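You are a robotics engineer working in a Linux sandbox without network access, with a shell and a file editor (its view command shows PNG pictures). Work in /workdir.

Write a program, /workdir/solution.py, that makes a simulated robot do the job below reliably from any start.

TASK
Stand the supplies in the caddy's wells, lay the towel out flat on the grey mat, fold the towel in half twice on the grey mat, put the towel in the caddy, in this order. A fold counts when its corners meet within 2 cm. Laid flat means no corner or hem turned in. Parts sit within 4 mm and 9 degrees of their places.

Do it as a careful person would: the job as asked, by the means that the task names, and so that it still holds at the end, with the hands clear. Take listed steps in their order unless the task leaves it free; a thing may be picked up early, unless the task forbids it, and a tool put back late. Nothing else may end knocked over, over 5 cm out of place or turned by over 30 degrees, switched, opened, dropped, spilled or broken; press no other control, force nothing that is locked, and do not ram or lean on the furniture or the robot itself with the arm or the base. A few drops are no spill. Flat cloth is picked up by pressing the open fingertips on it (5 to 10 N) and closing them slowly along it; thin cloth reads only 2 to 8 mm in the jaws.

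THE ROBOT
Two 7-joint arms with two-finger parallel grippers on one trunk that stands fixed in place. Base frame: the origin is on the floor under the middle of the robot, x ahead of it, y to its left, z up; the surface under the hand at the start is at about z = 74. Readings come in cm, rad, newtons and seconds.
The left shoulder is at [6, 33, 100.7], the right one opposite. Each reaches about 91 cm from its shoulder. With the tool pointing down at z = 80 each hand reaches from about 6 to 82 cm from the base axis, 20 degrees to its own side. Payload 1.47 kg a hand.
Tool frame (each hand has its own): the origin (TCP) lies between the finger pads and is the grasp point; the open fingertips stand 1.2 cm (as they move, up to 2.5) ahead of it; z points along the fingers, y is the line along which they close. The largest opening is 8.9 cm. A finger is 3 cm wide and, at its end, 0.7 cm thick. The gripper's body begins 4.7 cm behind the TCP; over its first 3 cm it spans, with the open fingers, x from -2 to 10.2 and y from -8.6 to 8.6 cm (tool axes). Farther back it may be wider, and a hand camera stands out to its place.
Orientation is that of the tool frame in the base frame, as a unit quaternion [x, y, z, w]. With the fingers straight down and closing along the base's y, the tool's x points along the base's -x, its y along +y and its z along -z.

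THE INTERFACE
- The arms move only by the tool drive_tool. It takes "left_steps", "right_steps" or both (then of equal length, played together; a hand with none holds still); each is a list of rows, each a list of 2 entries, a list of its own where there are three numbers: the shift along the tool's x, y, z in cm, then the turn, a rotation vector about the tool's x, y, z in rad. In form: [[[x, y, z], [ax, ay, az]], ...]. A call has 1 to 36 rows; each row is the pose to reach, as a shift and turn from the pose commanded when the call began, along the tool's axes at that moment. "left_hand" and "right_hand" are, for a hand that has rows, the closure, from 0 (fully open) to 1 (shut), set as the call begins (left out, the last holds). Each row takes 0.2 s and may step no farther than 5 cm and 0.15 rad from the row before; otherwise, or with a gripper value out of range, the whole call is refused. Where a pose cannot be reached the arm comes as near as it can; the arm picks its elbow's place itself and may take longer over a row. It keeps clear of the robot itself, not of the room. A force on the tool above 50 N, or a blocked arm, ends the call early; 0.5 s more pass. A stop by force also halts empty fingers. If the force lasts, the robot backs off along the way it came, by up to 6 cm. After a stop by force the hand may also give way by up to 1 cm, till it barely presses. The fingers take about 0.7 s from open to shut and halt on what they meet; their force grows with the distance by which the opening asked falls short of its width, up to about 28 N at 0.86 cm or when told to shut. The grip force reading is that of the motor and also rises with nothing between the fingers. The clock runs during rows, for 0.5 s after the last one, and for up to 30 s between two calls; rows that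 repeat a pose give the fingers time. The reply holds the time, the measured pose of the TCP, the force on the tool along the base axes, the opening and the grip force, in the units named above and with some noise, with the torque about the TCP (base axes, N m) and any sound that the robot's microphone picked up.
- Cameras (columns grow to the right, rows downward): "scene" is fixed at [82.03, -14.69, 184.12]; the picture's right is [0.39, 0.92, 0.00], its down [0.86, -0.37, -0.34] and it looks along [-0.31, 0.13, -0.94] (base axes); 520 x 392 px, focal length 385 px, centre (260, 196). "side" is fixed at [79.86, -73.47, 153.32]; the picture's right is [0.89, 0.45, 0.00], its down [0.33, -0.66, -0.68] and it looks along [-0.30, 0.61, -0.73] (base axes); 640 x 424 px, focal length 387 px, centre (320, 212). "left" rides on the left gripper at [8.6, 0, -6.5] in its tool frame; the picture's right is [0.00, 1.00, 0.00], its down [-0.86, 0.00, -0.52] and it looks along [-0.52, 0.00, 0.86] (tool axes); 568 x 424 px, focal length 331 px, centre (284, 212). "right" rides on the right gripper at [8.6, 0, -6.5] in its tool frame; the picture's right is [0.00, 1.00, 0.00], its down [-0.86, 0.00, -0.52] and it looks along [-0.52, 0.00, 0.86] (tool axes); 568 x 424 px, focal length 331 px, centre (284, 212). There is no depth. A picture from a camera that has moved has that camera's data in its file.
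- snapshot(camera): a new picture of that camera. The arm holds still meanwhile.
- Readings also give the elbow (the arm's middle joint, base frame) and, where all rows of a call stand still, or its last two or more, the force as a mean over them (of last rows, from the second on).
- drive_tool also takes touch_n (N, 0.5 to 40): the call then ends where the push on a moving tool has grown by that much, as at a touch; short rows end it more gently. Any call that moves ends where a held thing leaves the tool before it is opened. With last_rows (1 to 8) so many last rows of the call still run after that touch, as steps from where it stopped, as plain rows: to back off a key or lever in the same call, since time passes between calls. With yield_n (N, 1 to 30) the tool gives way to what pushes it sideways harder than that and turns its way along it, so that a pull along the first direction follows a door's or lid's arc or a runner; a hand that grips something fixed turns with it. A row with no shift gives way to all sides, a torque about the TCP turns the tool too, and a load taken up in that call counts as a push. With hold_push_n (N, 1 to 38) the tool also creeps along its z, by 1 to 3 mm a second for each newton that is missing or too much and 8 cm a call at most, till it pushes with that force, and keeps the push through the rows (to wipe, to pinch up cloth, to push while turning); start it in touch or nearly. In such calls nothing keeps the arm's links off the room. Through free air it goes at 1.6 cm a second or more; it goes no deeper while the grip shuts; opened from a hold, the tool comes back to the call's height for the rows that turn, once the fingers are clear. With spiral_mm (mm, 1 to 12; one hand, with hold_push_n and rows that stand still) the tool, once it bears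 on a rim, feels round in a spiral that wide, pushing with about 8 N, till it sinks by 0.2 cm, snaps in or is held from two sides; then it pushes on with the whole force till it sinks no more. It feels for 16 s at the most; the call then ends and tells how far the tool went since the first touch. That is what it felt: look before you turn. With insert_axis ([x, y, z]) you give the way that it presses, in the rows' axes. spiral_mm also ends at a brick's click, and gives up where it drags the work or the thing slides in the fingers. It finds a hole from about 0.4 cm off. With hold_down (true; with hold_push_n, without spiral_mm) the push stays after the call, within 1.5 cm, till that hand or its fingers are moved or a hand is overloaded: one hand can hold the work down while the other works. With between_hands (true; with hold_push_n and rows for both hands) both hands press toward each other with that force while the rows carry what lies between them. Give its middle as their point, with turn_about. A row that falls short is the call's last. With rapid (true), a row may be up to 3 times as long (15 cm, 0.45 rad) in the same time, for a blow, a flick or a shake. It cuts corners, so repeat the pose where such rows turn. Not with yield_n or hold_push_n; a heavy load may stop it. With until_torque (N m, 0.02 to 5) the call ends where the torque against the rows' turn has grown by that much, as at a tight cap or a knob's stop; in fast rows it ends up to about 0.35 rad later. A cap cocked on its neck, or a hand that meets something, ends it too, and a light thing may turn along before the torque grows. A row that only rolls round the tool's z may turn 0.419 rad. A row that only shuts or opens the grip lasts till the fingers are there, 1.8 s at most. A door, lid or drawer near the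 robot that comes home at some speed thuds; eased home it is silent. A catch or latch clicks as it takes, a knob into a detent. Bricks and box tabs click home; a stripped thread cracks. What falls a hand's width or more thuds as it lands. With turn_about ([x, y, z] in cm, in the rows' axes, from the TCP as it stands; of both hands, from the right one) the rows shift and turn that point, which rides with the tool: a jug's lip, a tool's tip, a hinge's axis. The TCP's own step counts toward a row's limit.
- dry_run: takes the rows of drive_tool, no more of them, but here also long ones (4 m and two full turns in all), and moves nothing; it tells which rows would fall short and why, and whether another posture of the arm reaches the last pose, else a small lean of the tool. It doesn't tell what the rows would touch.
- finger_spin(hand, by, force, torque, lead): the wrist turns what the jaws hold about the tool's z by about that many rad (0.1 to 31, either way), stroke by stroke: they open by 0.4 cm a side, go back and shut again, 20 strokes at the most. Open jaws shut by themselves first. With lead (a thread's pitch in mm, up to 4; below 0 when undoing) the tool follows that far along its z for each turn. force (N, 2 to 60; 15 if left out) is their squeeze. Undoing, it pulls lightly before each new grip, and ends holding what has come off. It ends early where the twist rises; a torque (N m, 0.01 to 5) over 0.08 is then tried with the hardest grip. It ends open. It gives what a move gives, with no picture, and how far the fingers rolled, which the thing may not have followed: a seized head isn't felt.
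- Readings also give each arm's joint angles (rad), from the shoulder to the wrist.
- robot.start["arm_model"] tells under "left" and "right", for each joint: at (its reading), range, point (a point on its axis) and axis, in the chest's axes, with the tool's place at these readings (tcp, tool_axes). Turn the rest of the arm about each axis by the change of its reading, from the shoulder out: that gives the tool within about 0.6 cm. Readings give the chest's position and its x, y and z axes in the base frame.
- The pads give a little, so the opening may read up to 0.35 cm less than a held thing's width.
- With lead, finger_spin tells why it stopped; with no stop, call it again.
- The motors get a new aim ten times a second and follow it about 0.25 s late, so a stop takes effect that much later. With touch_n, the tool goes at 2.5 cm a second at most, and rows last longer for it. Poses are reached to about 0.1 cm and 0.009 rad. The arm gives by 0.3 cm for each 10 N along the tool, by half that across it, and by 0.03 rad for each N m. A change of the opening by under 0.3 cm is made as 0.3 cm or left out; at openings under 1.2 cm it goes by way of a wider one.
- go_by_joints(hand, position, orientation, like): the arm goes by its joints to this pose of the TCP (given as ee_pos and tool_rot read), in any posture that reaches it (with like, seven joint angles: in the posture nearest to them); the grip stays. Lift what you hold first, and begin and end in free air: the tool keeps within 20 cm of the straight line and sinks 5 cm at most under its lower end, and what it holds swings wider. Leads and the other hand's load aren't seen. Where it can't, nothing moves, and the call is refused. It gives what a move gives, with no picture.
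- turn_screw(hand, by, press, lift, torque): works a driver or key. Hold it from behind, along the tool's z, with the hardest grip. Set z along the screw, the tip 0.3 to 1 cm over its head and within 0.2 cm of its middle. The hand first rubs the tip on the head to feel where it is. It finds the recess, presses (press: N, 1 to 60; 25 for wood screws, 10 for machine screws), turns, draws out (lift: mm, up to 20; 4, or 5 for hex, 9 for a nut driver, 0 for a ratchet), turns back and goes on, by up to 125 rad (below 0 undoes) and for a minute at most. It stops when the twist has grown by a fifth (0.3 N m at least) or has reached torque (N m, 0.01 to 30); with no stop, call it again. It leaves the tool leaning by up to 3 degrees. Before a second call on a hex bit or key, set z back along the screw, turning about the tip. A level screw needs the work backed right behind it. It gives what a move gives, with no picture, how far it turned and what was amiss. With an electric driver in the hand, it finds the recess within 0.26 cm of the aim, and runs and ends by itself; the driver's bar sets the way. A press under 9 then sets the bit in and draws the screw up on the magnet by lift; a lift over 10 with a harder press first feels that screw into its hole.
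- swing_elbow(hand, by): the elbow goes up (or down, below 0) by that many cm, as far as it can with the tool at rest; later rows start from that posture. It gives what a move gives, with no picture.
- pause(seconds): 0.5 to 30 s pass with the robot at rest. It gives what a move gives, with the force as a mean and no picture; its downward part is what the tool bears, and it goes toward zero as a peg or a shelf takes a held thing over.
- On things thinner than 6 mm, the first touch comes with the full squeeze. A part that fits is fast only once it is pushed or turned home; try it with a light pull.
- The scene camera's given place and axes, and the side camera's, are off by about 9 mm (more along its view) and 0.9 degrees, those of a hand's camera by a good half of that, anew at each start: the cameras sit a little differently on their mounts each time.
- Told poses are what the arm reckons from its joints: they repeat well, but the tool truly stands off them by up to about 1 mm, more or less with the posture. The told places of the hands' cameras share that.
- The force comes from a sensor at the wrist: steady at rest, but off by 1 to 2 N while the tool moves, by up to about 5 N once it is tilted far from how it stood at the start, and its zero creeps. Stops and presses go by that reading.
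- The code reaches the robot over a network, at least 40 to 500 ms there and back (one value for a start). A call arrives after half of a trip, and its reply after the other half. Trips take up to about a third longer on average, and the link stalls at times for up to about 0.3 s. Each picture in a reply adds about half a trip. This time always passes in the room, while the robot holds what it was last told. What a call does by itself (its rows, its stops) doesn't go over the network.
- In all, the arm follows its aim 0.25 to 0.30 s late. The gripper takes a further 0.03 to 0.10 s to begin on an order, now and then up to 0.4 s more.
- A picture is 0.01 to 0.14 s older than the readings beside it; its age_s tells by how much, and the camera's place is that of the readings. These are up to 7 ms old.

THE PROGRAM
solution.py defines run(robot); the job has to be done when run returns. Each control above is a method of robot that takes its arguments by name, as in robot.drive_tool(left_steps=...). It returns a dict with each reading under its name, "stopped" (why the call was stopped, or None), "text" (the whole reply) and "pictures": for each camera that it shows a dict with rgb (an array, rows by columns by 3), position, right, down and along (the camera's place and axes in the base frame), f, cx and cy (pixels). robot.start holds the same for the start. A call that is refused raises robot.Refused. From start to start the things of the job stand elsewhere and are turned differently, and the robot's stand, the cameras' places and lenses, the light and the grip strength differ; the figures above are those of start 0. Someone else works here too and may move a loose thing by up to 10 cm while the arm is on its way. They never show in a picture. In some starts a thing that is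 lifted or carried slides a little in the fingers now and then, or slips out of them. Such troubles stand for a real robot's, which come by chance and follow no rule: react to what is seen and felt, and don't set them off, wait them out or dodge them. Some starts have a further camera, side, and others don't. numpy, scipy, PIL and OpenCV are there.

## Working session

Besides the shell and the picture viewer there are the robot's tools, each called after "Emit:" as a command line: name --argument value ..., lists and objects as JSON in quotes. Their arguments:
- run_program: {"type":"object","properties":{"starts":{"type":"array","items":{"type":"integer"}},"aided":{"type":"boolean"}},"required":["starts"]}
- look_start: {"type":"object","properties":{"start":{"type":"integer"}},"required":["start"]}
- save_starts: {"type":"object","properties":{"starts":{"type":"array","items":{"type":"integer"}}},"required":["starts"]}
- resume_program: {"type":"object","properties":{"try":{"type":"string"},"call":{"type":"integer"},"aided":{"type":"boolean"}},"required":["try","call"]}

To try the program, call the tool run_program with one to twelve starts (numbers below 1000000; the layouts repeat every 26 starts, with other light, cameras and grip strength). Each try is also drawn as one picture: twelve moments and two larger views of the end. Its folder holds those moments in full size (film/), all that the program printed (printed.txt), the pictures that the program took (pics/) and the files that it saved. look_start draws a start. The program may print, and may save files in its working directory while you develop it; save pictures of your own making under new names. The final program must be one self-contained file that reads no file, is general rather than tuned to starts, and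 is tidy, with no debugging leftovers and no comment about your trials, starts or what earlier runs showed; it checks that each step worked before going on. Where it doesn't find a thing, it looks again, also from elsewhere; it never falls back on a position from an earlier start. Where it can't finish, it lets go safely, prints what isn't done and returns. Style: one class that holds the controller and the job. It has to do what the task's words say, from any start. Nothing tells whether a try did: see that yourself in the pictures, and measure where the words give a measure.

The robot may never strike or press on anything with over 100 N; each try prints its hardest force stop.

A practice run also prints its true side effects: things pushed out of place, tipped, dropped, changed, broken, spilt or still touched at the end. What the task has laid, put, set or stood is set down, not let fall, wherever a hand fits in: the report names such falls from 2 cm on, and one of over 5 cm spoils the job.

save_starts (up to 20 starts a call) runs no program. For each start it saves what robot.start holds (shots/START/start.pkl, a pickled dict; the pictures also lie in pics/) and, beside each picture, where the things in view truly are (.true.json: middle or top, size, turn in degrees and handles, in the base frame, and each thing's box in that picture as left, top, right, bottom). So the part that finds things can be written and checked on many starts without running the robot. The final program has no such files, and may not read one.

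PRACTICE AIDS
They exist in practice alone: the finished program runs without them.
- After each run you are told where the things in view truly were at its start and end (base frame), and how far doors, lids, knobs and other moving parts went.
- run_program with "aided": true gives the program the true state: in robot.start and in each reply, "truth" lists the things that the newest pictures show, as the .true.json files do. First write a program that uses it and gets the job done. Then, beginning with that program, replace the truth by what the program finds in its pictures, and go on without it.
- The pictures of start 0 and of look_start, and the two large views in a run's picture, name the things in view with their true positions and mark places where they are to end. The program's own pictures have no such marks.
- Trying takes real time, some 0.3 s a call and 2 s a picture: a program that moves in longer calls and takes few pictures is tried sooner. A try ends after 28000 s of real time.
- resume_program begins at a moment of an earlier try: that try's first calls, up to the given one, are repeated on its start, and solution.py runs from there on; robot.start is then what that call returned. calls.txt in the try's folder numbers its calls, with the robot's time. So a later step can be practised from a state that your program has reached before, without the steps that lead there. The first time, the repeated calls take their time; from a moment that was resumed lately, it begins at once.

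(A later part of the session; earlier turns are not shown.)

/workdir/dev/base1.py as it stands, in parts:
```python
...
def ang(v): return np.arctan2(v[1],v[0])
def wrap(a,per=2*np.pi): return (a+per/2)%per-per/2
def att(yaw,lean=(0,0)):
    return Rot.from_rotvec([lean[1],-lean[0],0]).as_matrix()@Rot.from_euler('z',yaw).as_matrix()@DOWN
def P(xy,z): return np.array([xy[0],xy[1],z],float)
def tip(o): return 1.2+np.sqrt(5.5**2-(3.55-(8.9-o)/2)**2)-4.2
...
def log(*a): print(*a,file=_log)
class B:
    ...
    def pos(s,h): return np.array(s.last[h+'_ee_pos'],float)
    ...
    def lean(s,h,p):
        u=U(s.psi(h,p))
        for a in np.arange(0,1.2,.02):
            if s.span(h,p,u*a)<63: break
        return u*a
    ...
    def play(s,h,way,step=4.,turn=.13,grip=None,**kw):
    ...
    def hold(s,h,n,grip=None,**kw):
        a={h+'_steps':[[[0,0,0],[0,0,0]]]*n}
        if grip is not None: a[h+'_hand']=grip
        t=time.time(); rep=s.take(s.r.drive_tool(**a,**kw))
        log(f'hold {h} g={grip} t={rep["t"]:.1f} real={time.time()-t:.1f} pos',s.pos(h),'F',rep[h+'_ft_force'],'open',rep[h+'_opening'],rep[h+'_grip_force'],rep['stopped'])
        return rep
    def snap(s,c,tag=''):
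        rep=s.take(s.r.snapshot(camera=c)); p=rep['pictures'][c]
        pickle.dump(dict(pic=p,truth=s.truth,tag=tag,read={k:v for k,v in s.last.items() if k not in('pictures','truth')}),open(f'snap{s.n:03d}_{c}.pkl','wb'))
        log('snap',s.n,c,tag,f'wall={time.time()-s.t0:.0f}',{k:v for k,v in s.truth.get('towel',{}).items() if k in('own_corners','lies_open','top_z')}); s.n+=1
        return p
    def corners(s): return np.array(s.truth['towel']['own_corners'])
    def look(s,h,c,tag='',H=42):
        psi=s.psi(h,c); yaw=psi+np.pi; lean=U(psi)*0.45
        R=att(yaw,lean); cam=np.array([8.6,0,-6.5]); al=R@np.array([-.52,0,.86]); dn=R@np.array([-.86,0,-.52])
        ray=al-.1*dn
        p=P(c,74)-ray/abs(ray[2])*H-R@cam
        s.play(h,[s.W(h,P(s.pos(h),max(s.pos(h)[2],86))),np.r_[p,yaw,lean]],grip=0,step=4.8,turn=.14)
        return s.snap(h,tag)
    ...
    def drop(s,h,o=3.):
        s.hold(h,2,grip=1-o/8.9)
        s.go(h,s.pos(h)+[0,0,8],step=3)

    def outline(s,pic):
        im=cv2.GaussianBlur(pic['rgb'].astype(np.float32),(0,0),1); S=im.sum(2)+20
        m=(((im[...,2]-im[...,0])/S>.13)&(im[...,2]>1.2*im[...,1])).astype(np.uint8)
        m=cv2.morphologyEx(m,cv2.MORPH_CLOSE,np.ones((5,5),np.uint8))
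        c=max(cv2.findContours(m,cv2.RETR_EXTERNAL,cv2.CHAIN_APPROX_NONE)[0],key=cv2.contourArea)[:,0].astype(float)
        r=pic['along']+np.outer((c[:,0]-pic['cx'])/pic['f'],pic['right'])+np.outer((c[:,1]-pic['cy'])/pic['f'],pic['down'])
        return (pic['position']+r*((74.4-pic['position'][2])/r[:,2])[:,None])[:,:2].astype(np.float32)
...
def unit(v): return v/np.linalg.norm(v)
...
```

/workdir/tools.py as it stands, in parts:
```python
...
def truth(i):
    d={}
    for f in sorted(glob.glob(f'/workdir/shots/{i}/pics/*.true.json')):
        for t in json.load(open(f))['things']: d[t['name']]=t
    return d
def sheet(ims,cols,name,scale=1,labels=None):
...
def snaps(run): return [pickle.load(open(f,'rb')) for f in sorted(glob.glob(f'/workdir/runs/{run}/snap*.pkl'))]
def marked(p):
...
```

```bash
cd /workdir; cat dev/base1.py > solution.py; cat >> solution.py <<'E'
def run(robot):
    b=B(robot); h='right'
    b.hold(h,1)
    tests=[(3.0,4,0,0,7),(2.5,3,90,0,7),(1.0,4,0,0,7),(2.0,2,0,0,7),(1.0,4,0,.17,7),(2.0,4,45,0,7),(2.0,4,0,0,7),(1.5,2,90,0,7),(2.0,3,0,0,4)]
    for i,(ins,o,dr,tilt,push) in enumerate(tests):
        c=b.corners()[:,:2]; k=[0,3,2][i%3]
        d=unit(unit(c[(k+1)%4]-c[k])+unit(c[k-1]-c[k])); g=c[k]+d*ins
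        yaw=b.yaw(h,g,ang(d)+np.pi/2+np.radians(dr))
        le=d*tilt; ax=att(yaw,le)[:,2]; at=lambda dz: P(g,74+dz)-ax*tip(o)
        b.play(h,[np.r_[at(8),yaw,le],np.r_[at(3),yaw,le],np.r_[at(1.5),yaw,le],np.r_[at(.9),yaw,le]],grip=1-o/8.9,step=4.8,turn=.14)
        b.hold(h,1,hold_push_n=push); z0=b.pos(h)[2]; f0=b.last['right_ft_force'][2]
        b.hold(h,1,grip=1,hold_push_n=push); o1=b.last['right_opening']; z1=b.pos(h)[2]
        b.play(h,[np.r_[at(5)+P(d,0),yaw,le]],step=2); b.snap(h,f'{ins} {o} {dr} {tilt} {push}')
        rel=b.corners()[k]-b.pos(h); o2=b.last['right_opening']
        b.play(h,[np.r_[at(.8),yaw,le]],step=2)
        b.drop(h); b.snap(h,'after')
        print(tests[i],'k',k,'open',o1,o2,'z',z0,f0,z1,'rel',np.array([rel[:2]@d,rel[2]]),'moved',b.corners()[k]-P(c[k],74))
E
```

```text
(no output)
```

Emit:
resume_program --try "runs/006_start3" --call 70 --aided true

```text
start 3: the program ran to its end; ended at 271 s after 82 calls; force stops 0; side effects: none; picture: runs/008_start3/film.png
truly, at the start (base frame, cm): receiver battery middle [68.0, 26.0, 76.8], turned 37.0 degrees; shaft oiler middle [28.8, 32.8, 78.1], turned -5.0 degrees; spares case middle [60.2, 26.7, 76.3], turned 13.0 degrees; grease pot middle [34.9, 33.8, 76.3], turned 33.0 degrees; cell tester middle [55.5, 31.6, 77.2], turned -177.0 degrees; towel middle [73.0, 11.2, 76.3], its own corners [[76.7, 17.7, 74.3], [66.3, 13.9, 74.4], [63.4, 1.2, 74.5], [81.3, 17.3, 76.4]], 23% lying open; grey mat top [49.0, -24.2, 74.0], turned 90.0 degrees; caddy top [39.5, 10.4, 74.4], turned 90.0 degrees; pond caddy middle [39.5, 13.8, 75.5], turned -90.0 degrees; knurled nut middle [33.5, 51.0, 74.9], turned -90.0 degrees; scrap tray middle [50.5, 51.0, 75.5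], turned -90.0 degrees
truly, at the end (base frame, cm): receiver battery middle [68.0, 26.0, 76.8], turned 37.0 degrees; shaft oiler middle [28.8, 32.8, 78.1], turned -5.0 degrees; spares case middle [60.2, 26.7, 76.3], turned 13.0 degrees; grease pot middle [34.9, 33.8, 76.3], turned 33.0 degrees; cell tester middle [55.5, 31.6, 77.2], turned -177.0 degrees; towel middle [50.3, -25.4, 74.3], its own corners [[67.6, -7.3, 74.3], [37.2, -5.1, 74.9], [32.9, -43.6, 74.3], [64.1, -45.8, 74.9]], 99% lying open; grey mat top [49.0, -24.2, 74.0], turned 90.0 degrees; caddy top [39.5, 10.4, 74.4], turned 90.0 degrees; teal t-shirt middle [47.7, -58.2, 76.6], its own corners (two of the hem, then the upper outer ends) [[42.5, -68.5, 74.2], [40.8, -51.2, 74.7], [46.5, -54.1, 74.1], [47.2, -62.8, 74.1]], the middle of its top edge [49.1, -51.2, 75.1], 22% lying open; pond caddy middle [39.5, 13.8, 75.5], turned -90.0 degrees; knurled nut middle [33.5, 51.0, 74.9], turned -90.0 degrees; scrap tray middle [50.5, 51.0, 75.5], turned -90.0 degrees; folded teal t-shirt middle [46.0, -84.3, 75.0], turned -91.0 degrees; folded teal t-shirt middle [45.0, -84.7, 77.1], turned -89.0 degrees
(3.0, 4, 0, 0, 7) k 0 open 0.0 0.0 z 77.0 -0.1 76.82 rel [-4.   -6.39] moved [0.3 0.2 0.3]
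(2.5, 3, 90, 0, 7) k 3 open 0.0 0.0 z 77.23 -0.3 76.82 rel [-3.36 -6.4 ] moved [-0.1  0.1  0.7]
(1.0, 4, 0, 0, 7) k 2 open 0.0 0.0 z 77.07 0.0 76.77 rel [-2.49 -6.98] moved [-0.5 -0.4  0.3]
(2.0, 2, 0, 0, 7) k 0 open 0.09 0.0 z 77.04 0.5 76.82 rel [-3.45 -6.65] moved [0.2 0.3 0.3]
(1.0, 4, 0, 0.17, 7) k 3 open 0.24 0.24 z 77.04 0.0 76.69 rel [ 0.39 -2.12] moved [0.1 0.2 1. ]
(2.0, 4, 45, 0, 7) k 2 open 0.0 0.0 z 77.15 -0.1 77.07 rel [-2.93 -7.08] moved [0.  0.  0.3]
(2.0, 4, 0, 0, 7) k 0 open 0.36 0.36 z 76.78 2.0 76.76 rel [-0.67 -3.77] moved [1.1 0.5 0.3]
(1.5, 2, 90, 0, 7) k 3 open 0.0 0.0 z 77.08 0.3 76.77 rel [-2.89 -6.01] moved [ 0.2 -0.2  1. ]
(2.0, 3, 0, 0, 4) k 2 open 0.12 0.09 z 77.09 -0.2 76.89 rel [-2.76 -7.  ] moved [0.  0.1 0.3]
```

```bash
cd /workdir; sed -n 2,8p runs/008_start3/log.txt | cut -c1-150; python3 -c "
from tools import *
sheet([marked(p) for p in snaps('008_start3')],6,'v/a.png',scale=.55)"
```

```text
drive right n=13 t=156.7 real=4.7 [ 63.66 -10.25  77.31   2.28  -0.    -0.  ] err [-0.06 -0.    0.02  0.01] F [-0.6, 0.1, -0.2] open 3.96  [ 2.89 -0.9
hold right g=None t=157.6 real=2.1 pos [ 63.67 -10.27  77.  ] F [-0.2, 0.0, -0.1] open 3.96 0.0 None
hold right g=1 t=159.2 real=5.2 pos [ 63.73 -10.23  76.82] F [-2.9, -1.7, 7.9] open 0.0 18.6 None
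drive right n=3 t=160.3 real=3.7 [ 62.97 -10.89  80.69   2.27   0.    -0.  ] err [ 0.01  0.01 -0.7  -0.  ] F [-0.4, 0.3, -0.2] open 0.0 STOP [ 2.84 -0
snap 0 right 3.0 4 0 0 7 wall=18 {'top_z': 75.0, 'own_corners': [[66.1, -8.4, 74.3], [35.7, -5.1, 74.9], [32.5, -43.7, 74.3], [63.6, -46.9, 74.7]], 'l
drive right n=2 t=161.7 real=2.5 [ 63.76 -10.19  77.18   2.28  -0.     0.  ] err [ 0.04  0.06 -0.01 -0.  ] F [0.1, -0.2, 0.0] open 0.0  [ 2.88 -0.98 -
hold right g=0.6629213483146068 t=163.0 real=4.0 pos [ 63.76 -10.23  77.16] F [-0.1, 0.1, -0.1] open 3.0 0.0 None
```

View /workdir/v/a.png

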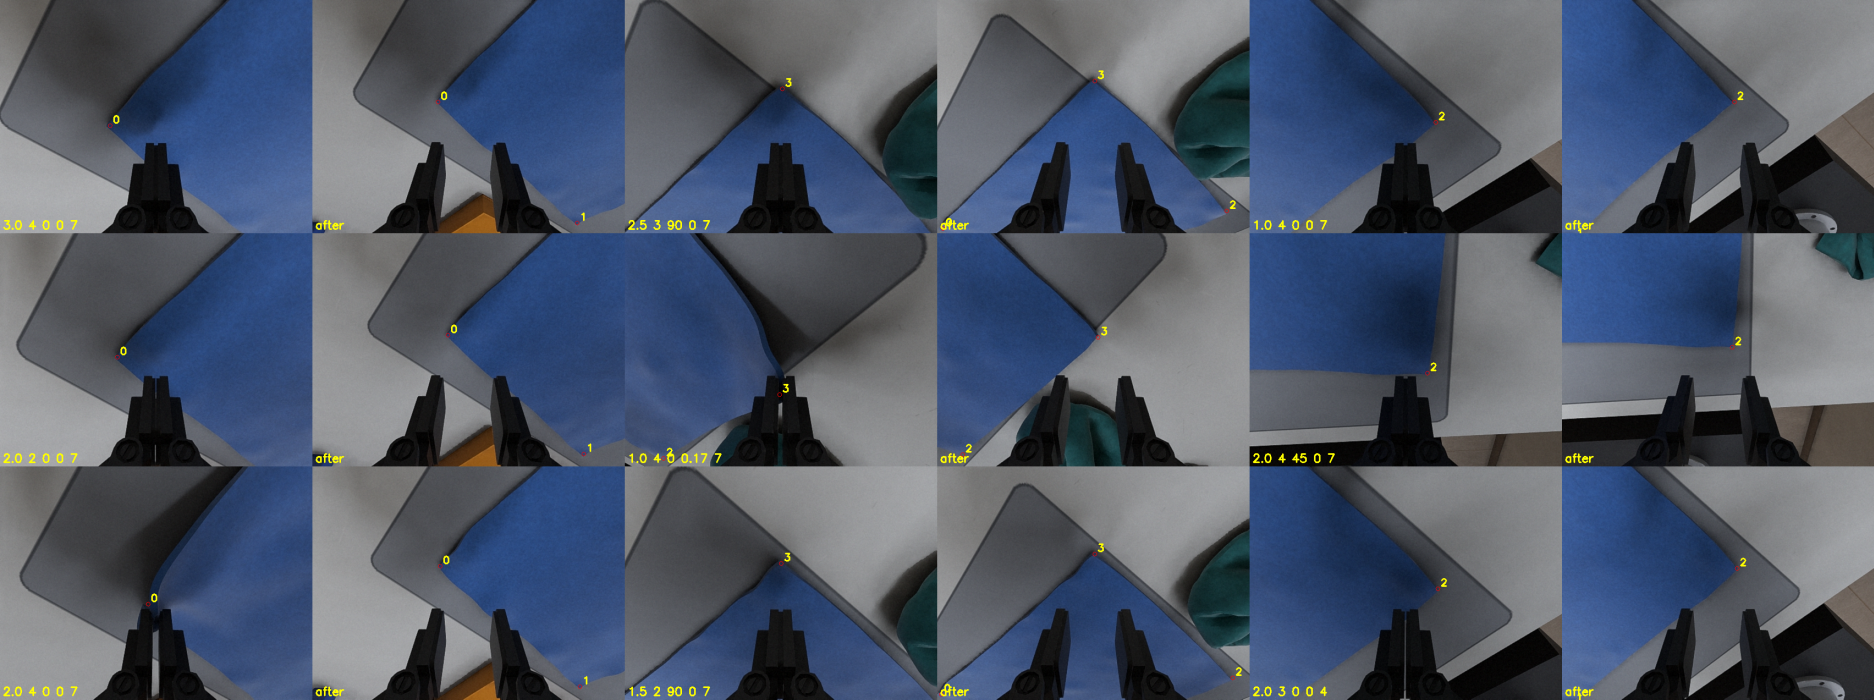

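```bash
cd /workdir; cat dev/base1.py > dev/base2.py; cat >> dev/base2.py <<'E'
def pinch2(b,h,c,d,par,k=None):
    ins,o,dr,tilt,push,slow=par
    g=c+d*ins; yaw=b.yaw(h,g,ang(d)+np.pi/2+np.radians(dr))
    le=b.lean(h,P(g,78))+d*tilt; ax=att(yaw,le)[:,2]; at=lambda dz: P(g,74+dz)-ax*tip(o)
    ex=np.hypot(*le)*2.5
    b.play(h,[np.r_[at(9),yaw,le],np.r_[at(3+ex),yaw,le],np.r_[at(1.5+ex),yaw,le],np.r_[at(.9+ex),yaw,le]],grip=1-o/8.9,step=4.8,turn=.14)
    b.hold(h,5,hold_push_n=push); z0=b.pos(h)[2]; f0=b.last[h+'_ft_force'][2]
    if slow:
        for oo in np.arange(o-1,.9,-1): b.hold(h,1,grip=1-oo/8.9,hold_push_n=push)
    b.hold(h,2,grip=1,hold_push_n=push); o1=b.last[h+'_opening']; z1=b.pos(h)[2]
    b.play(h,[np.r_[at(3.5),yaw,le]],step=2); o2=b.last[h+'_opening']
    rel=b.corners()[k]-b.pos(h) if k is not None else np.zeros(3)
    log('PINCH',par,'k',k,'open',o1,o2,'z',z0,f0,z1,'rel',np.array([rel[:2]@d,rel[2]]),'lean',np.hypot(*b.lean(h,P(g,78))))
    return o2>.12,g,yaw
PARS=[(2.0,4,0,0,7,0),(1.0,4,0,.1,7,0),(2.5,3.5,90,0,7,0),(1.5,6,0,.1,7,0),(3.0,4,0,0,7,1),(1.0,3,0,0,7,0),(1.0,4,0,0,7,1)]
def flatten2(b,h,m,n0,its=7):
    c=b.corners(); mid=np.array(b.truth['towel']['centre'][:2])
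    k=2; d=unit(mid-c[k,:2])
    ok,g,yaw=pinch2(b,h,c[k,:2],d,(1.5,4,0,0,7,0),k)
    T=m+[19,-15]; S=m+[-14,10]
    y2=b.yaw(h,m,ang(S-T)+np.pi/2)
    b.play(h,[b.T(h,g,20,yaw),b.T(h,m+[0,10],42,y2),b.T(h,S+[-3,3],44,y2),b.T(h,S,38,y2),b.T(h,(S+T)/2,17,y2),b.T(h,T,1,y2)],step=3.5)
    b.drop(h); pic=b.look(h,m,'first')
    for it in range(its):
        c3=b.corners(); c=c3[:,:2]; best=None; out=b.outline(pic)
        for sx in (1,-1):
          for sy in (1,-1):
                G=np.array([[20,15],[20,-15],[-20,-15],[-20,15]],float)*[sx,sy]
                G=G[[0,1,2,3]]+m
                e=np.linalg.norm(G-c,axis=1)
                if best is None or e.sum()<best[0].sum(): best=e,G
        e,G=best
        depth=np.array([cv2.pointPolygonTest(out,tuple(map(float,p)),True) for p in c])
        under=(depth>1)&(c3[:,2]<74.5)
        k=int(np.argmax(e-5*under)); log('errors',e,'depth',depth,'move',k,'sides',np.linalg.norm(c-np.roll(c,-1,0),axis=1))
        if b.truth['towel']['lies_open']>.97 and e.max()<3: return True
        if e[k]<2.5 and under.any(): k=int(np.argmax(under))
        inw=unit(m-G[k])
        if under[k]:
            f=out[np.argmin(np.linalg.norm(out-c[k],axis=1))]; n=unit(c[k]-f); d=np.linalg.norm(c[k]-f)+1
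            ok,g,yaw=pinch2(b,h,f,n,(1.,4,0,0,7,0))
            b.play(h,[b.T(h,g,d+6,yaw),b.T(h,g-n*2,d+6,yaw),b.T(h,g-n*2,d-1,yaw),b.T(h,g+n*(d-1),2,yaw)],step=2); tag=f'under{k}'
        else:
            near=out[np.linalg.norm(out-c[k],axis=1)<5]
            d=unit(near.mean(0)-c[k]) if depth[k]<1.5 else unit(G[k]-c[k])
            for tr in range(3):
                n0+=1; ok,g,yaw=pinch2(b,h,b.corners()[k,:2],d,PARS[n0%len(PARS)],k)
                if ok: break
            T=G[k]+inw*.5
            turn=np.clip(wrap(ang(inw)-ang(d)),-1,1) if depth[k]<1.5 else 0
            up=min(8,2+e[k]*.5)
            b.play(h,[b.T(h,g,up,yaw),b.T(h,(g+T)/2,up,yaw+turn/2),b.T(h,T,.7,yaw+turn)],step=2); tag=f'pull{k} {n0%len(PARS)}'
        b.drop(h); pic=b.look(h,m,tag)
E
cat dev/base2.py > solution.py; cat >> solution.py <<'E'
def run(robot):
    b=B(robot); m=np.array(b.truth['grey mat']['top'][:2]); h='right' if m[1]<0 else 'left'
    print(flatten2(b,h,m,int(robot.start['left_ee_pos'][0]*100)), b.n)
E
```

```text
(no output)
```

Emit:
run_program --starts '[0,3,4,9,12,14,20,22]' --aided true

```text
start 0: the program ran to its end; ended at 159 s after 79 calls; force stops 0; side effects: none; picture: runs/009_start0/film.png
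truly, at the start (base frame, cm): receiver battery middle [64.0, 25.1, 76.8], turned 75.0 degrees; shaft oiler middle [28.4, 35.4, 78.1], turned 17.0 degrees; spares case middle [64.1, 32.2, 76.3], turned 20.0 degrees; grease pot middle [38.4, 31.7, 76.3], turned -125.0 degrees; cell tester middle [39.4, 38.0, 77.2], turned 135.0 degrees; towel middle [72.2, 8.9, 76.3], its own corners [[72.8, 16.6, 74.3], [65.0, 8.6, 74.4], [67.0, -4.0, 74.5], [77.6, 17.6, 76.1]], 23% lying open; grey mat top [49.0, -24.2, 74.0], turned 90.0 degrees; caddy top [39.5, 10.4, 74.4], turned 90.0 degrees; pond caddy middle [39.5, 13.8, 75.5], turned -90.0 degrees; knurled nut middle [33.5, 51.0, 74.9], turned -90.0 degrees; scrap tray middle [50.5, 51.0, 75.5], turned -90.0 degrees; chipped propeller middle [33.5, 58.0, 75.3], turned -90.0 degrees
truly, at the end (base frame, cm): receiver battery middle [64.0, 25.1, 76.8], turned 75.0 degrees; shaft oiler middle [28.4, 35.4, 78.1], turned 17.0 degrees; spares case middle [64.1, 32.2, 76.3], turned 20.0 degrees; grease pot middle [38.4, 31.7, 76.3], turned -125.0 degrees; cell tester middle [39.4, 38.0, 77.2], turned 135.0 degrees; towel middle [50.3, -25.4, 74.4], its own corners [[30.7, -13.6, 74.3], [31.8, -40.7, 75.7], [70.0, -40.8, 74.3], [69.5, -10.2, 74.4]], 97% lying open; grey mat top [49.0, -24.2, 74.0], turned 90.0 degrees; caddy top [39.5, 10.4, 74.4], turned 90.0 degrees; pond caddy middle [39.5, 13.8, 75.5], turned -90.0 degrees; knurled nut middle [33.5, 51.0, 74.9], turned -90.0 degrees; scrap tray middle [50.5, 51.0, 75.5], turned -90.0 degrees; teal t-shirt middle [47.6, -58.3, 76.6], its own corners (two of the hem, then the upper outer ends) [[42.4, -68.5, 74.2], [40.8, -51.2, 74.7], [46.5, -54.2, 74.1], [47.2, -62.8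, 74.1]], the middle of its top edge [48.9, -51.3, 75.1], 22% lying open; chipped propeller middle [33.5, 58.0, 75.3], turned -90.0 degrees
None 8

start 3: the program ran to its end; ended at 195 s after 98 calls; force stops 0; side effects: none; picture: runs/009_start3/film.png
truly, at the start (base frame, cm): receiver battery middle [68.0, 26.0, 76.8], turned 37.0 degrees; shaft oiler middle [28.8, 32.8, 78.1], turned -5.0 degrees; spares case middle [60.2, 26.7, 76.3], turned 13.0 degrees; grease pot middle [34.9, 33.8, 76.3], turned 33.0 degrees; cell tester middle [55.5, 31.6, 77.2], turned -177.0 degrees; towel middle [73.0, 11.2, 76.3], its own corners [[76.7, 17.7, 74.3], [66.3, 13.9, 74.4], [63.4, 1.2, 74.5], [81.3, 17.3, 76.4]], 23% lying open; grey mat top [49.0, -24.2, 74.0], turned 90.0 degrees; caddy top [39.5, 10.4, 74.4], turned 90.0 degrees; pond caddy middle [39.5, 13.8, 75.5], turned -90.0 degrees; knurled nut middle [33.5, 51.0, 74.9], turned -90.0 degrees; scrap tray middle [50.5, 51.0, 75.5], turned -90.0 degrees
truly, at the end (base frame, cm): receiver battery middle [68.0, 26.0, 76.8], turned 37.0 degrees; shaft oiler middle [28.8, 32.8, 78.1], turned -5.0 degrees; spares case middle [60.2, 26.7, 76.3], turned 13.0 degrees; grease pot middle [34.9, 33.8, 76.3], turned 33.0 degrees; cell tester middle [55.5, 31.6, 77.2], turned -177.0 degrees; towel middle [43.4, -29.0, 75.1], its own corners [[21.1, -32.9, 74.4], [29.7, -31.3, 74.3], [61.9, -33.5, 74.3], [52.3, -9.7, 74.3]], 57% lying open; grey mat top [49.0, -24.2, 74.0], turned 90.0 degrees; caddy top [39.5, 10.4, 74.4], turned 90.0 degrees; pond caddy middle [39.5, 13.8, 75.5], turned -90.0 degrees; knurled nut middle [33.5, 51.0, 74.9], turned -90.0 degrees; scrap tray middle [50.5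, 51.0, 75.5], turned -90.0 degrees; teal t-shirt middle [47.6, -58.2, 76.6], its own corners (two of the hem, then the upper outer ends) [[42.5, -68.5, 74.2], [40.8, -51.2, 74.7], [46.5, -54.1, 74.1], [47.2, -62.8, 74.1]], the middle of its top edge [48.9, -51.3, 75.1], 22% lying open
None 8

start 4: the program ran to its end; ended at 182 s after 98 calls; force stops 1, the hardest at 50 N; side effects: none; picture: runs/009_start4/film.png
truly, at the start (base frame, cm): receiver battery middle [51.9, 15.3, 76.8], turned 88.0 degrees; shaft oiler middle [34.5, 15.3, 78.1], turned -85.0 degrees; spares case middle [60.3, 6.3, 76.3], turned 66.0 degrees; grease pot middle [45.4, 13.5, 76.3], turned -109.0 degrees; cell tester middle [67.3, 11.6, 77.2], turned -161.0 degrees; towel middle [65.1, -12.9, 76.4], its own corners [[68.7, -5.7, 74.3], [58.6, -10.6, 74.4], [56.5, -23.7, 74.4], [71.7, -6.3, 76.7]], 22% lying open; grey mat top [49.0, -44.2, 74.0], turned 90.0 degrees; caddy top [39.5, -9.6, 74.4], turned 90.0 degrees; propeller nozzle middle [36.5, 64.0, 75.8], turned -90.0 degrees; spinner nut middle [33.5, 51.0, 75.2], turned -90.0 degrees; knurled nut middle [33.5, 45.0, 74.9], turned -90.0 degrees; chipped propeller middle [33.5, 38.0, 75.3], turned -90.0 degrees; pond caddy middle [39.5, -6.2, 75.5], turned -90.0 degrees; knurled nut middle [33.5, 31.0, 74.9], turned -90.0 degrees; scrap tray middle [50.5, 31.0, 75.5], turned -90.0 degrees; leaflet middle [75.4, 48.0, 87.3], turned -90.0 degrees
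truly, at the end (base frame, cm): receiver battery middle [51.9, 15.3, 76.8], turned 88.0 degrees; shaft oiler middle [34.5, 15.3, 78.1], turned -85.0 degrees; spares case middle [60.3, 6.3, 76.3], turned 66.0 degrees; grease pot middle [45.4, 13.5, 76.3], turned -109.0 degrees; cell tester middle [67.3, 11.6, 77.2], turned -161.0 degrees; towel middle [52.0, -45.8, 74.3], its own corners [[31.0, -32.8, 74.3], [34.8, -63.6, 75.8], [73.1, -58.2, 74.3], [69.3, -28.1, 75.4]], 100% lying open; grey mat top [49.0, -44.2, 74.0], turned 90.0 degrees; caddy top [39.5, -9.6, 74.4], turned 90.0 degrees; propeller nozzle middle [36.5, 64.0, 75.8], turned -90.0 degrees; spinner nut middle [33.5, 51.0, 75.2], turned -90.0 degrees; knurled nut middle [33.5, 45.0, 74.9], turned -90.0 degrees; chipped propeller middle [33.5, 38.0, 75.3], turned -90.0 degrees; knurled nut middle [33.5, 31.0, 74.9], turned -90.0 degrees; scrap tray middle [50.5, 31.0, 75.5], turned -90.0 degrees; leaflet middle [75.4, 48.0, 87.3], turned -90.0 degrees
None 8

start 9: the program ran to its end; ended at 204 s after 95 calls; force stops 0; side effects: none; picture: runs/009_start9/film.png
truly, at the start (base frame, cm): receiver battery middle [52.9, 34.2, 76.8], turned 76.0 degrees; shaft oiler middle [32.2, 34.0, 78.1], turned -173.0 degrees; spares case middle [65.9, 34.5, 76.3], turned 146.0 degrees; grease pot middle [43.2, 35.3, 76.3], turned -96.0 degrees; cell tester middle [65.8, 25.4, 77.2], turned -43.0 degrees; towel middle [63.2, 8.2, 76.3], its own corners [[65.1, 15.5, 74.3], [56.0, 9.0, 74.4], [57.0, -4.5, 74.4], [69.4, 16.1, 76.4]], 23% lying open; grey mat top [49.0, -24.2, 74.0], turned 90.0 degrees; caddy top [39.5, 10.4, 74.4], turned 90.0 degrees; pond caddy middle [39.5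, 13.8, 75.5], turned -90.0 degrees; knurled nut middle [33.5, 51.0, 74.9], turned -90.0 degrees; scrap tray middle [50.5, 51.0, 75.5], turned -90.0 degrees
truly, at the end (base frame, cm): receiver battery middle [52.9, 34.2, 76.8], turned 76.0 degrees; shaft oiler middle [32.2, 34.0, 78.1], turned -173.0 degrees; spares case middle [65.9, 34.5, 76.3], turned 146.0 degrees; grease pot middle [43.2, 35.3, 76.3], turned -96.0 degrees; cell tester middle [65.8, 25.4, 77.2], turned -43.0 degrees; towel middle [46.8, -31.9, 75.7], its own corners [[33.2, -16.6, 74.7], [29.8, -38.9, 74.9], [63.3, -37.9, 74.3], [46.5, -40.0, 74.3]], 35% lying open; grey mat top [49.0, -24.2, 74.0], turned 90.0 degrees; caddy top [39.5, 10.4, 74.4], turned 90.0 degrees; pond caddy middle [39.5, 13.8, 75.5], turned -90.0 degrees; knurled nut middle [33.5, 51.0, 74.9], turned -90.0 degrees; scrap tray middle [50.5, 51.0, 75.5], turned -90.0 degrees; teal t-shirt middle [47.6, -58.2, 76.6], its own corners (two of the hem, then the upper outer ends) [[42.5, -68.5, 74.2], [40.8, -51.2, 74.7], [46.5, -54.1, 74.1], [47.2, -62.8, 74.1]], the middle of its top edge [48.9, -51.3, 75.1], 22% lying open
None 8

start 12: the program ran to its end; ended at 200 s after 97 calls; force stops 0; side effects: none; picture: runs/009_start12/film.png
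truly, at the start (base frame, cm): receiver battery middle [54.7, 12.4, 76.8], turned -6.0 degrees; shaft oiler middle [36.2, 14.7, 78.1], turned 37.0 degrees; spares case middle [72.3, 15.0, 76.3], turned 146.0 degrees; grease pot middle [63.5, 8.3, 76.3], turned -80.0 degrees; cell tester middle [43.0, 14.6, 77.2], turned 0.0 degrees; towel middle [67.4, -13.1, 76.3], its own corners [[68.9, -5.1, 74.6], [60.6, -12.6, 74.4], [61.5, -25.7, 74.4], [73.1, -4.9, 76.4]], 24% lying open; grey mat top [49.0, -44.2, 74.0], turned 90.0 degrees; caddy top [39.5, -9.6, 74.4], turned 90.0 degrees; scrap tray middle [50.5, 31.0, 75.5], turned -90.0 degrees; knurled nut middle [33.5, 31.0, 74.9], turned -90.0 degrees; chipped propeller middle [33.5, 38.0, 75.3], turned -90.0 degrees; pond caddy middle [39.5, -6.2, 75.5], turned -90.0 degrees; knurled nut middle [33.5, 45.0, 74.9], turned -90.0 degrees; spinner nut middle [33.5, 51.0, 75.2], turned -90.0 degrees
truly, at the end (base frame, cm): receiver battery middle [54.7, 12.4, 76.8], turned -6.0 degrees; shaft oiler middle [36.2, 14.7, 78.1], turned 37.0 degrees; spares case middle [72.3, 15.0, 76.3], turned 146.0 degrees; grease pot middle [63.5, 8.3, 76.3], turned -80.0 degrees; cell tester middle [43.0, 14.6, 77.2], turned 0.0 degrees; towel middle [64.6, -35.4, 75.9], its own corners [[49.8, -44.3, 74.7], [55.3, -44.8, 74.4], [73.4, -38.7, 74.3], [74.0, -32.6, 79.4]], 26% lying open; grey mat top [49.0, -44.2, 74.0], turned 90.0 degrees; caddy top [39.5, -9.6, 74.4], turned 90.0 degrees; scrap tray middle [50.5, 31.0, 75.5], turned -90.0 degrees; knurled nut middle [33.5, 31.0, 74.9], turned -90.0 degrees; chipped propeller middle [33.5, 38.0, 75.3], turned -90.0 degrees; pond caddy middle [39.5, -6.2, 75.5], turned -90.0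 degrees; knurled nut middle [33.5, 45.0, 74.9], turned -90.0 degrees; spinner nut middle [33.5, 51.0, 75.2], turned -90.0 degrees
None 8

start 14: the program ran to its end; ended at 180 s after 84 calls; force stops 0; side effects: none; picture: runs/009_start14/film.png
truly, at the start (base frame, cm): receiver battery middle [39.9, 29.8, 76.8], turned 80.0 degrees; shaft oiler middle [34.3, 27.9, 78.1], turned -37.0 degrees; spares case middle [63.1, 26.0, 76.3], turned 52.0 degrees; grease pot middle [54.1, 27.1, 76.3], turned 168.0 degrees; cell tester middle [73.8, 23.0, 77.2], turned -68.0 degrees; towel middle [66.8, 7.4, 76.4], its own corners [[68.0, 14.7, 74.3], [59.5, 7.6, 74.4], [60.8, -5.1, 74.4], [72.8, 15.9, 76.4]], 23% lying open; grey mat top [54.0, -29.2, 74.0], turned 90.0 degrees; caddy top [44.5, 5.4, 74.4], turned 90.0 degrees; pond caddy middle [44.5, 8.8, 75.5], turned -90.0 degrees; knurled nut middle [38.5, 46.0, 74.9], turned -90.0 degrees; chipped propeller middle [38.5, 53.0, 75.3], turned -90.0 degrees; scrap tray middle [55.5, 46.0, 75.5], turned -90.0 degrees
truly, at the end (base frame, cm): receiver battery middle [39.9, 29.8, 76.8], turned 80.0 degrees; shaft oiler middle [34.3, 27.9, 78.1], turned -37.0 degrees; spares case middle [63.1, 26.0, 76.3], turned 52.0 degrees; grease pot middle [54.1, 27.1, 76.3], turned 168.0 degrees; cell tester middle [73.8, 23.0, 77.2], turned -68.0 degrees; towel middle [59.7, -26.3, 75.5], its own corners [[45.8, -19.5, 74.4], [50.1, -32.1, 74.3], [70.4, -29.6, 74.3], [71.0, -15.6, 74.3]], 46% lying open; grey mat top [54.0, -29.2, 74.0], turned 90.0 degrees; caddy top [44.5, 5.4, 74.4], turned 90.0 degrees; knurled nut middle [38.5, 46.0, 74.9], turned -90.0 degrees; pond caddy middle [44.5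, 8.8, 75.5], turned -90.0 degrees; chipped propeller middle [38.5, 53.0, 75.3], turned -90.0 degrees; scrap tray middle [55.5, 46.0, 75.5], turned -90.0 degrees
None 8

start 20: the program ran to its end; ended at 145 s after 76 calls; force stops 0; side effects: none; picture: runs/009_start20/film.png
truly, at the start (base frame, cm): receiver battery middle [62.4, 5.2, 76.8], turned 92.0 degrees; shaft oiler middle [29.1, 2.7, 78.1], turned -62.0 degrees; spares case middle [55.0, 3.0, 76.3], turned -164.0 degrees; grease pot middle [39.8, 5.1, 76.3], turned 91.0 degrees; cell tester middle [46.9, 2.3, 77.2], turned 133.0 degrees; towel middle [68.8, -21.1, 76.4], its own corners [[70.8, -13.6, 74.3], [61.6, -20.3, 74.5], [61.8, -33.4, 74.6], [75.1, -13.4, 76.4]], 22% lying open; grey mat top [49.0, -54.2, 74.0], turned 90.0 degrees; caddy top [39.5, -19.6, 74.4], turned 90.0 degrees; pond caddy middle [39.5, -16.2, 75.5], turned -90.0 degrees; scrap tray middle [50.5, 21.0, 75.5], turned -90.0 degrees; knurled nut middle [33.5, 21.0, 74.9], turned -90.0 degrees; chipped propeller middle [33.5, 28.0, 75.3], turned -90.0 degrees
truly, at the end (base frame, cm): receiver battery middle [62.4, 5.2, 76.8], turned 92.0 degrees; shaft oiler middle [29.1, 2.7, 78.1], turned -62.0 degrees; spares case middle [55.0, 3.0, 76.3], turned -164.0 degrees; grease pot middle [39.8, 5.1, 76.3], turned 91.0 degrees; cell tester middle [46.9, 2.3, 77.2], turned 133.0 degrees; towel middle [45.3, -59.8, 75.6], its own corners [[43.0, -57.2, 78.5], [32.9, -72.6, 74.4], [59.2, -68.8, 76.4], [44.4, -53.3, 75.7]], 37% lying open; grey mat top [49.0, -54.2, 74.0], turned 90.0 degrees; caddy top [39.5, -19.6, 74.4], turned 90.0 degrees; scrap tray middle [50.5, 21.0, 75.5], turned -90.0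 degrees; pond caddy middle [39.5, -16.2, 75.5], turned -90.0 degrees; knurled nut middle [33.5, 21.0, 74.9], turned -90.0 degrees; chipped propeller middle [33.5, 28.0, 75.3], turned -90.0 degrees
None 8

start 22: the program ran to its end; ended at 152 s after 79 calls; force stops 0; side effects: none; picture: runs/009_start22/film.png
truly, at the start (base frame, cm): receiver battery middle [33.6, 33.2, 76.8], turned 32.0 degrees; shaft oiler middle [69.3, 35.7, 78.1], turned -105.0 degrees; spares case middle [49.3, 33.9, 76.3], turned 65.0 degrees; grease pot middle [58.5, 32.1, 76.3], turned 2.0 degrees; cell tester middle [58.8, 40.4, 77.2], turned -43.0 degrees; towel middle [63.5, 6.7, 76.3], its own corners [[64.8, 13.8, 74.3], [56.3, 6.9, 74.4], [57.4, -6.1, 74.7], [69.3, 15.5, 76.4]], 23% lying open; grey mat top [49.0, -24.2, 74.0], turned 90.0 degrees; caddy top [39.5, 10.4, 74.4], turned 90.0 degrees; scrap tray middle [50.5, 51.0, 75.5], turned -90.0 degrees; pond caddy middle [39.5, 13.8, 75.5], turned -90.0 degrees; knurled nut middle [33.5, 51.0, 74.9], turned -90.0 degrees; chipped propeller middle [33.5, 58.0, 75.3], turned -90.0 degrees
truly, at the end (base frame, cm): receiver battery middle [33.6, 33.2, 76.8], turned 32.0 degrees; shaft oiler middle [69.3, 35.7, 78.1], turned -105.0 degrees; spares case middle [49.3, 33.9, 76.3], turned 65.0 degrees; grease pot middle [58.5, 32.1, 76.3], turned 2.0 degrees; cell tester middle [58.8, 40.4, 77.2], turned -43.0 degrees; towel middle [50.7, -24.8, 74.4], its own corners [[29.5, -10.6, 74.3], [37.1, -32.9, 74.5], [71.5, -38.8, 74.3], [68.4, -7.8, 74.3]], 94% lying open; grey mat top [49.0, -24.2, 74.0], turned 90.0 degrees; caddy top [39.5, 10.4, 74.4], turned 90.0 degrees; scrap tray middle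 [50.5, 51.0, 75.5], turned -90.0 degrees; pond caddy middle [39.5, 13.8, 75.5], turned -90.0 degrees; knurled nut middle [33.5, 51.0, 74.9], turned -90.0 degrees; chipped propeller middle [33.5, 58.0, 75.3], turned -90.0 degrees; teal t-shirt middle [47.5, -57.7, 76.4], its own corners (two of the hem, then the upper outer ends) [[42.4, -68.5, 74.2], [40.7, -51.2, 74.6], [46.5, -54.0, 74.1], [47.2, -62.8, 74.1]], the middle of its top edge [48.7, -50.7, 74.7], 23% lying open
None 8
```

```bash
cd /workdir; grep -h PINCH runs/009*/log.txt | sort | cut -c7- | sed 's/lean 0.0$//' | cut -c1-100; python3 -c "
from tools import *
ims=[]
for r in sorted(glob.glob('runs/009*')):
    S=[marked(p) for p in snaps(r[5:])]; print(r,len(S)); ims+=S+[S[0]*0]*(8-len(S))
sheet(ims,8,'v/a.png',scale=.44)"
```

```text
(1.0, 3, 0, 0, 7, 0) k 0 open 0.0 0.0 z 76.77 6.2 76.8 rel [-1.43 -5.14] 
(1.0, 3, 0, 0, 7, 0) k 0 open 0.0 0.0 z 77.0 0.4 76.81 rel [-1.49 -5.14] 
(1.0, 3, 0, 0, 7, 0) k 0 open 0.15 0.15 z 77.48 6.2 77.24 rel [-0.45 -5.43] 
(1.0, 3, 0, 0, 7, 0) k 1 open 0.0 0.0 z 76.8 7.4 76.75 rel [-0.61 -5.18] 
(1.0, 3, 0, 0, 7, 0) k 2 open 0.0 0.0 z 76.84 7.1 76.79 rel [-2.12 -5.21] 
(1.0, 3, 0, 0, 7, 0) k 3 open 0.0 0.0 z 77.26 5.6 77.17 rel [ 0.03 -4.22] 
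(1.0, 3, 0, 0, 7, 0) k 3 open 0.08 0.04 z 76.92 6.2 76.73 rel [-0.73 -4.88] 
(1.0, 3, 0, 0, 7, 0) k 3 open 0.33 0.33 z 76.76 7.5 76.76 rel [-0.09 -2.32] 
(1.0, 3, 0, 0, 7, 0) k 3 open 0.33 0.33 z 77.26 7.1 77.33 rel [-0.72 -5.32] 
(1.0, 4, 0, 0, 7, 0) k None open 0.0 0.0 z 77.07 6.3 77.13 rel [0. 0.] 
(1.0, 4, 0, 0, 7, 0) k None open 0.0 0.0 z 77.09 7.0 77.12 rel [0. 0.] 
(1.0, 4, 0, 0, 7, 0) k None open 0.0 0.0 z 77.18 5.9 77.01 rel [0. 0.] 
(1.0, 4, 0, 0, 7, 0) k None open 0.0 0.0 z 77.99 6.7 77.57 rel [0. 0.] 
(1.0, 4, 0, 0, 7, 0) k None open 0.29 0.29 z 77.24 6.6 77.27 rel [0. 0.] 
(1.0, 4, 0, 0, 7, 0) k None open 0.39 0.39 z 77.2 5.9 77.2 rel [0. 0.] 
(1.0, 4, 0, 0, 7, 0) k None open 0.44 0.4 z 77.73 7.7 77.57 rel [0. 0.] 
(1.0, 4, 0, 0, 7, 0) k None open 0.44 0.41 z 77.55 6.9 77.3 rel [0. 0.] 
(1.0, 4, 0, 0, 7, 0) k None open 0.44 0.44 z 77.04 6.8 77.09 rel [0. 0.] 
(1.0, 4, 0, 0, 7, 0) k None open 0.48 0.48 z 77.92 7.2 77.77 rel [0. 0.] 
(1.0, 4, 0, 0, 7, 0) k None open 0.52 0.52 z 76.95 5.3 77.14 rel [0. 0.] 
(1.0, 4, 0, 0, 7, 0) k None open 0.52 0.52 z 76.99 7.1 77.07 rel [0. 0.] 
(1.0, 4, 0, 0, 7, 0) k None open 0.56 0.29 z 77.18 6.6 77.51 rel [0. 0.] 
(1.0, 4, 0, 0, 7, 0) k None open 0.56 0.52 z 76.97 4.9 77.08 rel [0. 0.] 
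(1.0, 4, 0, 0, 7, 0) k None open 0.64 0.48 z 77.21 7.0 77.31 rel [0. 0.] 
(1.0, 4, 0, 0, 7, 0) k None open 0.71 0.65 z 77.46 6.6 77.6 rel [0. 0.] 
(1.0, 4, 0, 0, 7, 0) k None open 0.72 0.6 z 78.02 7.9 78.18 rel [0. 0.] 
(1.0, 4, 0, 0, 7, 0) k None open 0.72 0.65 z 77.96 7.3 78.16 rel [0. 0.] 
(1.0, 4, 0, 0, 7, 0) k None open 0.72 0.68 z 78.11 7.4 78.22 rel [0. 0.] 
(1.0, 4, 0, 0, 7, 0) k None open 0.75 0.69 z 76.95 6.9 77.08 rel [0. 0.] 
(1.0, 4, 0, 0, 7, 0) k None open 0.8 0.72 z 77.86 7.5 78.2 rel [0. 0.] 
(1.0, 4, 0, 0, 7, 0) k None open 0.87 0.55 z 76.87 6.2 77.04 rel [0. 0.] 
(1.0, 4, 0, 0, 7, 0) k None open 0.97 0.84 z 78.17 8.1 78.36 rel [0. 0.] 
(1.0, 4, 0, 0, 7, 1) k 0 open 0.0 0.0 z 79.31 -0.1 78.98 rel [-1.07 -5.19] 
(1.0, 4, 0, 0, 7, 1) k 0 open 0.29 0.23 z 76.7 6.0 76.82 rel [-0.05 -2.4 ] 
(1.0, 4, 0, 0, 7, 1) k 0 open 0.3 0.3 z 76.7 7.1 76.81 rel [-0.05 -2.34] 
(1.0, 4, 0, 0, 7, 1) k 1 open 0.0 0.0 z 76.84 7.1 76.91 rel [ 0.32 -5.2 ] 
(1.0, 4, 0, 0, 7, 1) k 1 open 0.0 0.0 z 77.02 6.6 77.1 rel [ 0.85 -5.12] 
(1.0, 4, 0, 0, 7, 1) k 1 open 0.33 0.3 z 77.13 5.8 77.33 rel [ 0.57 -5.1 ] 
(1.0, 4, 0, 0, 7, 1) k 1 open 0.35 0.33 z 76.66 6.4 76.79 rel [ 0.02 -1.26] 
(1.0, 4, 0, 0, 7, 1) k 1 open 0.65 0.47 z 76.9 5.6 77.1 rel [-1.35 -5.16] 
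(1.0, 4, 0, 0, 7, 1) k 2 open 0.0 0.0 z 76.73 7.0 76.81 rel [-2.41 -5.13] 
(1.0, 4, 0, 0, 7, 1) k 3 open 0.0 0.0 z 77.13 6.6 76.93 rel [-1.09 -4.81] 
(1.0, 4, 0, 0, 7, 1) k 3 open 0.27 0.27 z 77.16 6.6 77.25 rel [ 0.01 -2.47] 
(1.0, 4, 0, 0.1, 7, 0) k 1 open 0.0 0.0 z 77.03 6.7 76.92 rel [ 0.43 -5.15] 
(1.0, 4, 0, 0.1, 7, 0) k 1 open 0.24 0.24 z 76.81 6.0 76.95 rel [ 0.16 -1.38] 
(1.0, 4, 0, 0.1, 7, 0) k 1 open 0.27 0.27 z 76.75 4.8 76.83 rel [ 0.16 -1.43] 
(1.0, 4, 0, 0.1, 7, 0) k 3 open 0.3 0.3 z 76.65 3.8 76.74 rel [ 0.19 -1.8 ] 
(1.0, 4, 0, 0.1, 7, 0) k 3 open 0.32 0.27 z 76.56 7.1 76.72 rel [-0.04 -1.13] 
(1.5, 4, 0, 0, 7, 0) k 2 open 0.32 0.32 z 76.95 6.0 77.06 rel [-0.06 -2.89] 
(1.5, 4, 0, 0, 7, 0) k 2 open 0.33 0.33 z 76.72 5.7 76.79 rel [-0.01 -2.53] 
(1.5, 4, 0, 0, 7, 0) k 2 open 0.4 0.4 z 77.01 5.4 77.05 rel [-0.16 -1.63] 
(1.5, 4, 0, 0, 7, 0) k 2 open 0.41 0.41 z 76.97 5.5 76.99 rel [ 0.04 -2.45] 
(1.5, 4, 0, 0, 7, 0) k 2 open 0.44 0.44 z 77.03 5.7 77.12 rel [-0.06 -1.85] 
(1.5, 4, 0, 0, 7, 0) k 2 open 0.45 0.39 z 76.99 5.2 77.06 rel [-0.06 -1.65] 
(1.5, 4, 0, 0, 7, 0) k 2 open 0.48 0.44 z 76.9 5.8 76.98 rel [-0.11 -1.26] 
(1.5, 4, 0, 0, 7, 0) k 2 open 0.53 0.4 z 76.97 6.1 77.22 rel [-0.11 -2.11] 
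(1.5, 6, 0, 0.1, 7, 0) k 1 open 0.64 0.6 z 77.69 6.9 78.1 rel [ 1.79 -4.93] 
(1.5, 6, 0, 0.1, 7, 0) k 1 open 0.97 0.65 z 76.24 10.3 76.73 rel [ 0.05 -0.23] 
(1.5, 6, 0, 0.1, 7, 0) k 1 open 1.96 1.76 z 77.11 6.1 77.9 rel [-0.51 -1.93] 
(1.5, 6, 0, 0.1, 7, 0) k 3 open 0.0 0.0 z 77.27 6.0 77.29 rel [ 1.36 -5.01] 
(1.5, 6, 0, 0.1, 7, 0) k 3 open 0.55 0.3 z 76.72 4.8 77.25 rel [ 0.13 -1.37] 
(1.5, 6, 0, 0.1, 7, 0) k 3 open 0.6 0.57 z 77.13 6.1 77.5 rel [ 0.16 -2.95] 
(2.0, 4, 0, 0, 7, 0) k 0 open 0.03 0.03 z 77.04 0.0 77.07 rel [-2.39 -5.54] 
(2.0, 4, 0, 0, 7, 0) k 1 open 0.0 0.0 z 76.68 7.6 76.74 rel [-0.24 -5.26] 
(2.0, 4, 0, 0, 7, 0) k 1 open 0.0 0.0 z 76.7 5.9 76.67 rel [-0.15 -5.23] 
(2.0, 4, 0, 0, 7, 0) k 1 open 0.0 0.0 z 76.99 5.7 77.02 rel [-3.38 -4.88] 
(2.0, 4, 0, 0, 7, 0) k 2 open 0.41 0.41 z 76.72 7.0 76.79 rel [-0.2  -2.64] 
(2.0, 4, 0, 0, 7, 0) k 2 open 0.44 0.44 z 76.71 6.7 76.8 rel [-0.13 -2.7 ] 
(2.0, 4, 0, 0, 7, 0) k 3 open 0.0 0.0 z 77.58 7.1 76.88 rel [-1.95 -5.44] 
(2.0, 4, 0, 0, 7, 0) k 3 open 0.33 0.33 z 77.61 7.9 77.34 rel [-2.27 -5.25] 
(2.5, 3.5, 90, 0, 7, 0) k 0 open 0.43 0.41 z 77.21 5.8 77.24 rel [-1.94 -1.3 ] 
(2.5, 3.5, 90, 0, 7, 0) k 1 open 0.36 0.33 z 77.25 6.3 77.2 rel [-2.12 -4.78] 
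(2.5, 3.5, 90, 0, 7, 0) k 1 open 0.44 0.3 z 77.2 6.6 77.34 rel [-2.28 -4.27] 
(2.5, 3.5, 90, 0, 7, 0) k 3 open 0.0 0.0 z 76.44 7.2 76.43 rel [-2.53 -5.41] 
(3.0, 4, 0, 0, 7, 1) k 1 open 0.81 0.75 z 77.2 6.5 77.5 rel [-0.61 -4.65] 
(3.0, 4, 0, 0, 7, 1) k 2 open 0.27 0.0 z 76.75 7.0 76.85 rel [-3.79 -5.08] 
(3.0, 4, 0, 0, 7, 1) k 2 open 0.4 0.4 z 77.07 5.9 77.04 rel [-0.39 -4.81] 
(3.0, 4, 0, 0, 7, 1) k 2 open 0.67 0.63 z 77.62 6.9 77.48 rel [-3.14 -5.06] 
(3.0, 4, 0, 0, 7, 1) k 3 open 0.0 0.0 z 76.66 6.6 76.42 rel [-2.98 -5.39] 
(3.0, 4, 0, 0, 7, 1) k 3 open 0.0 0.0 z 77.01 5.7 76.4 rel [-3.19 -5.28] 
(3.0, 4, 0, 0, 7, 1) k 3 open 0.35 0.35 z 76.88 6.7 76.96 rel [-0.35 -3.95] 
runs/009_start0 8
runs/009_start12 8
runs/009_start14 8
runs/009_start20 8
runs/009_start22 8
runs/009_start3 8
runs/009_start4 8
runs/009_start9 8
```

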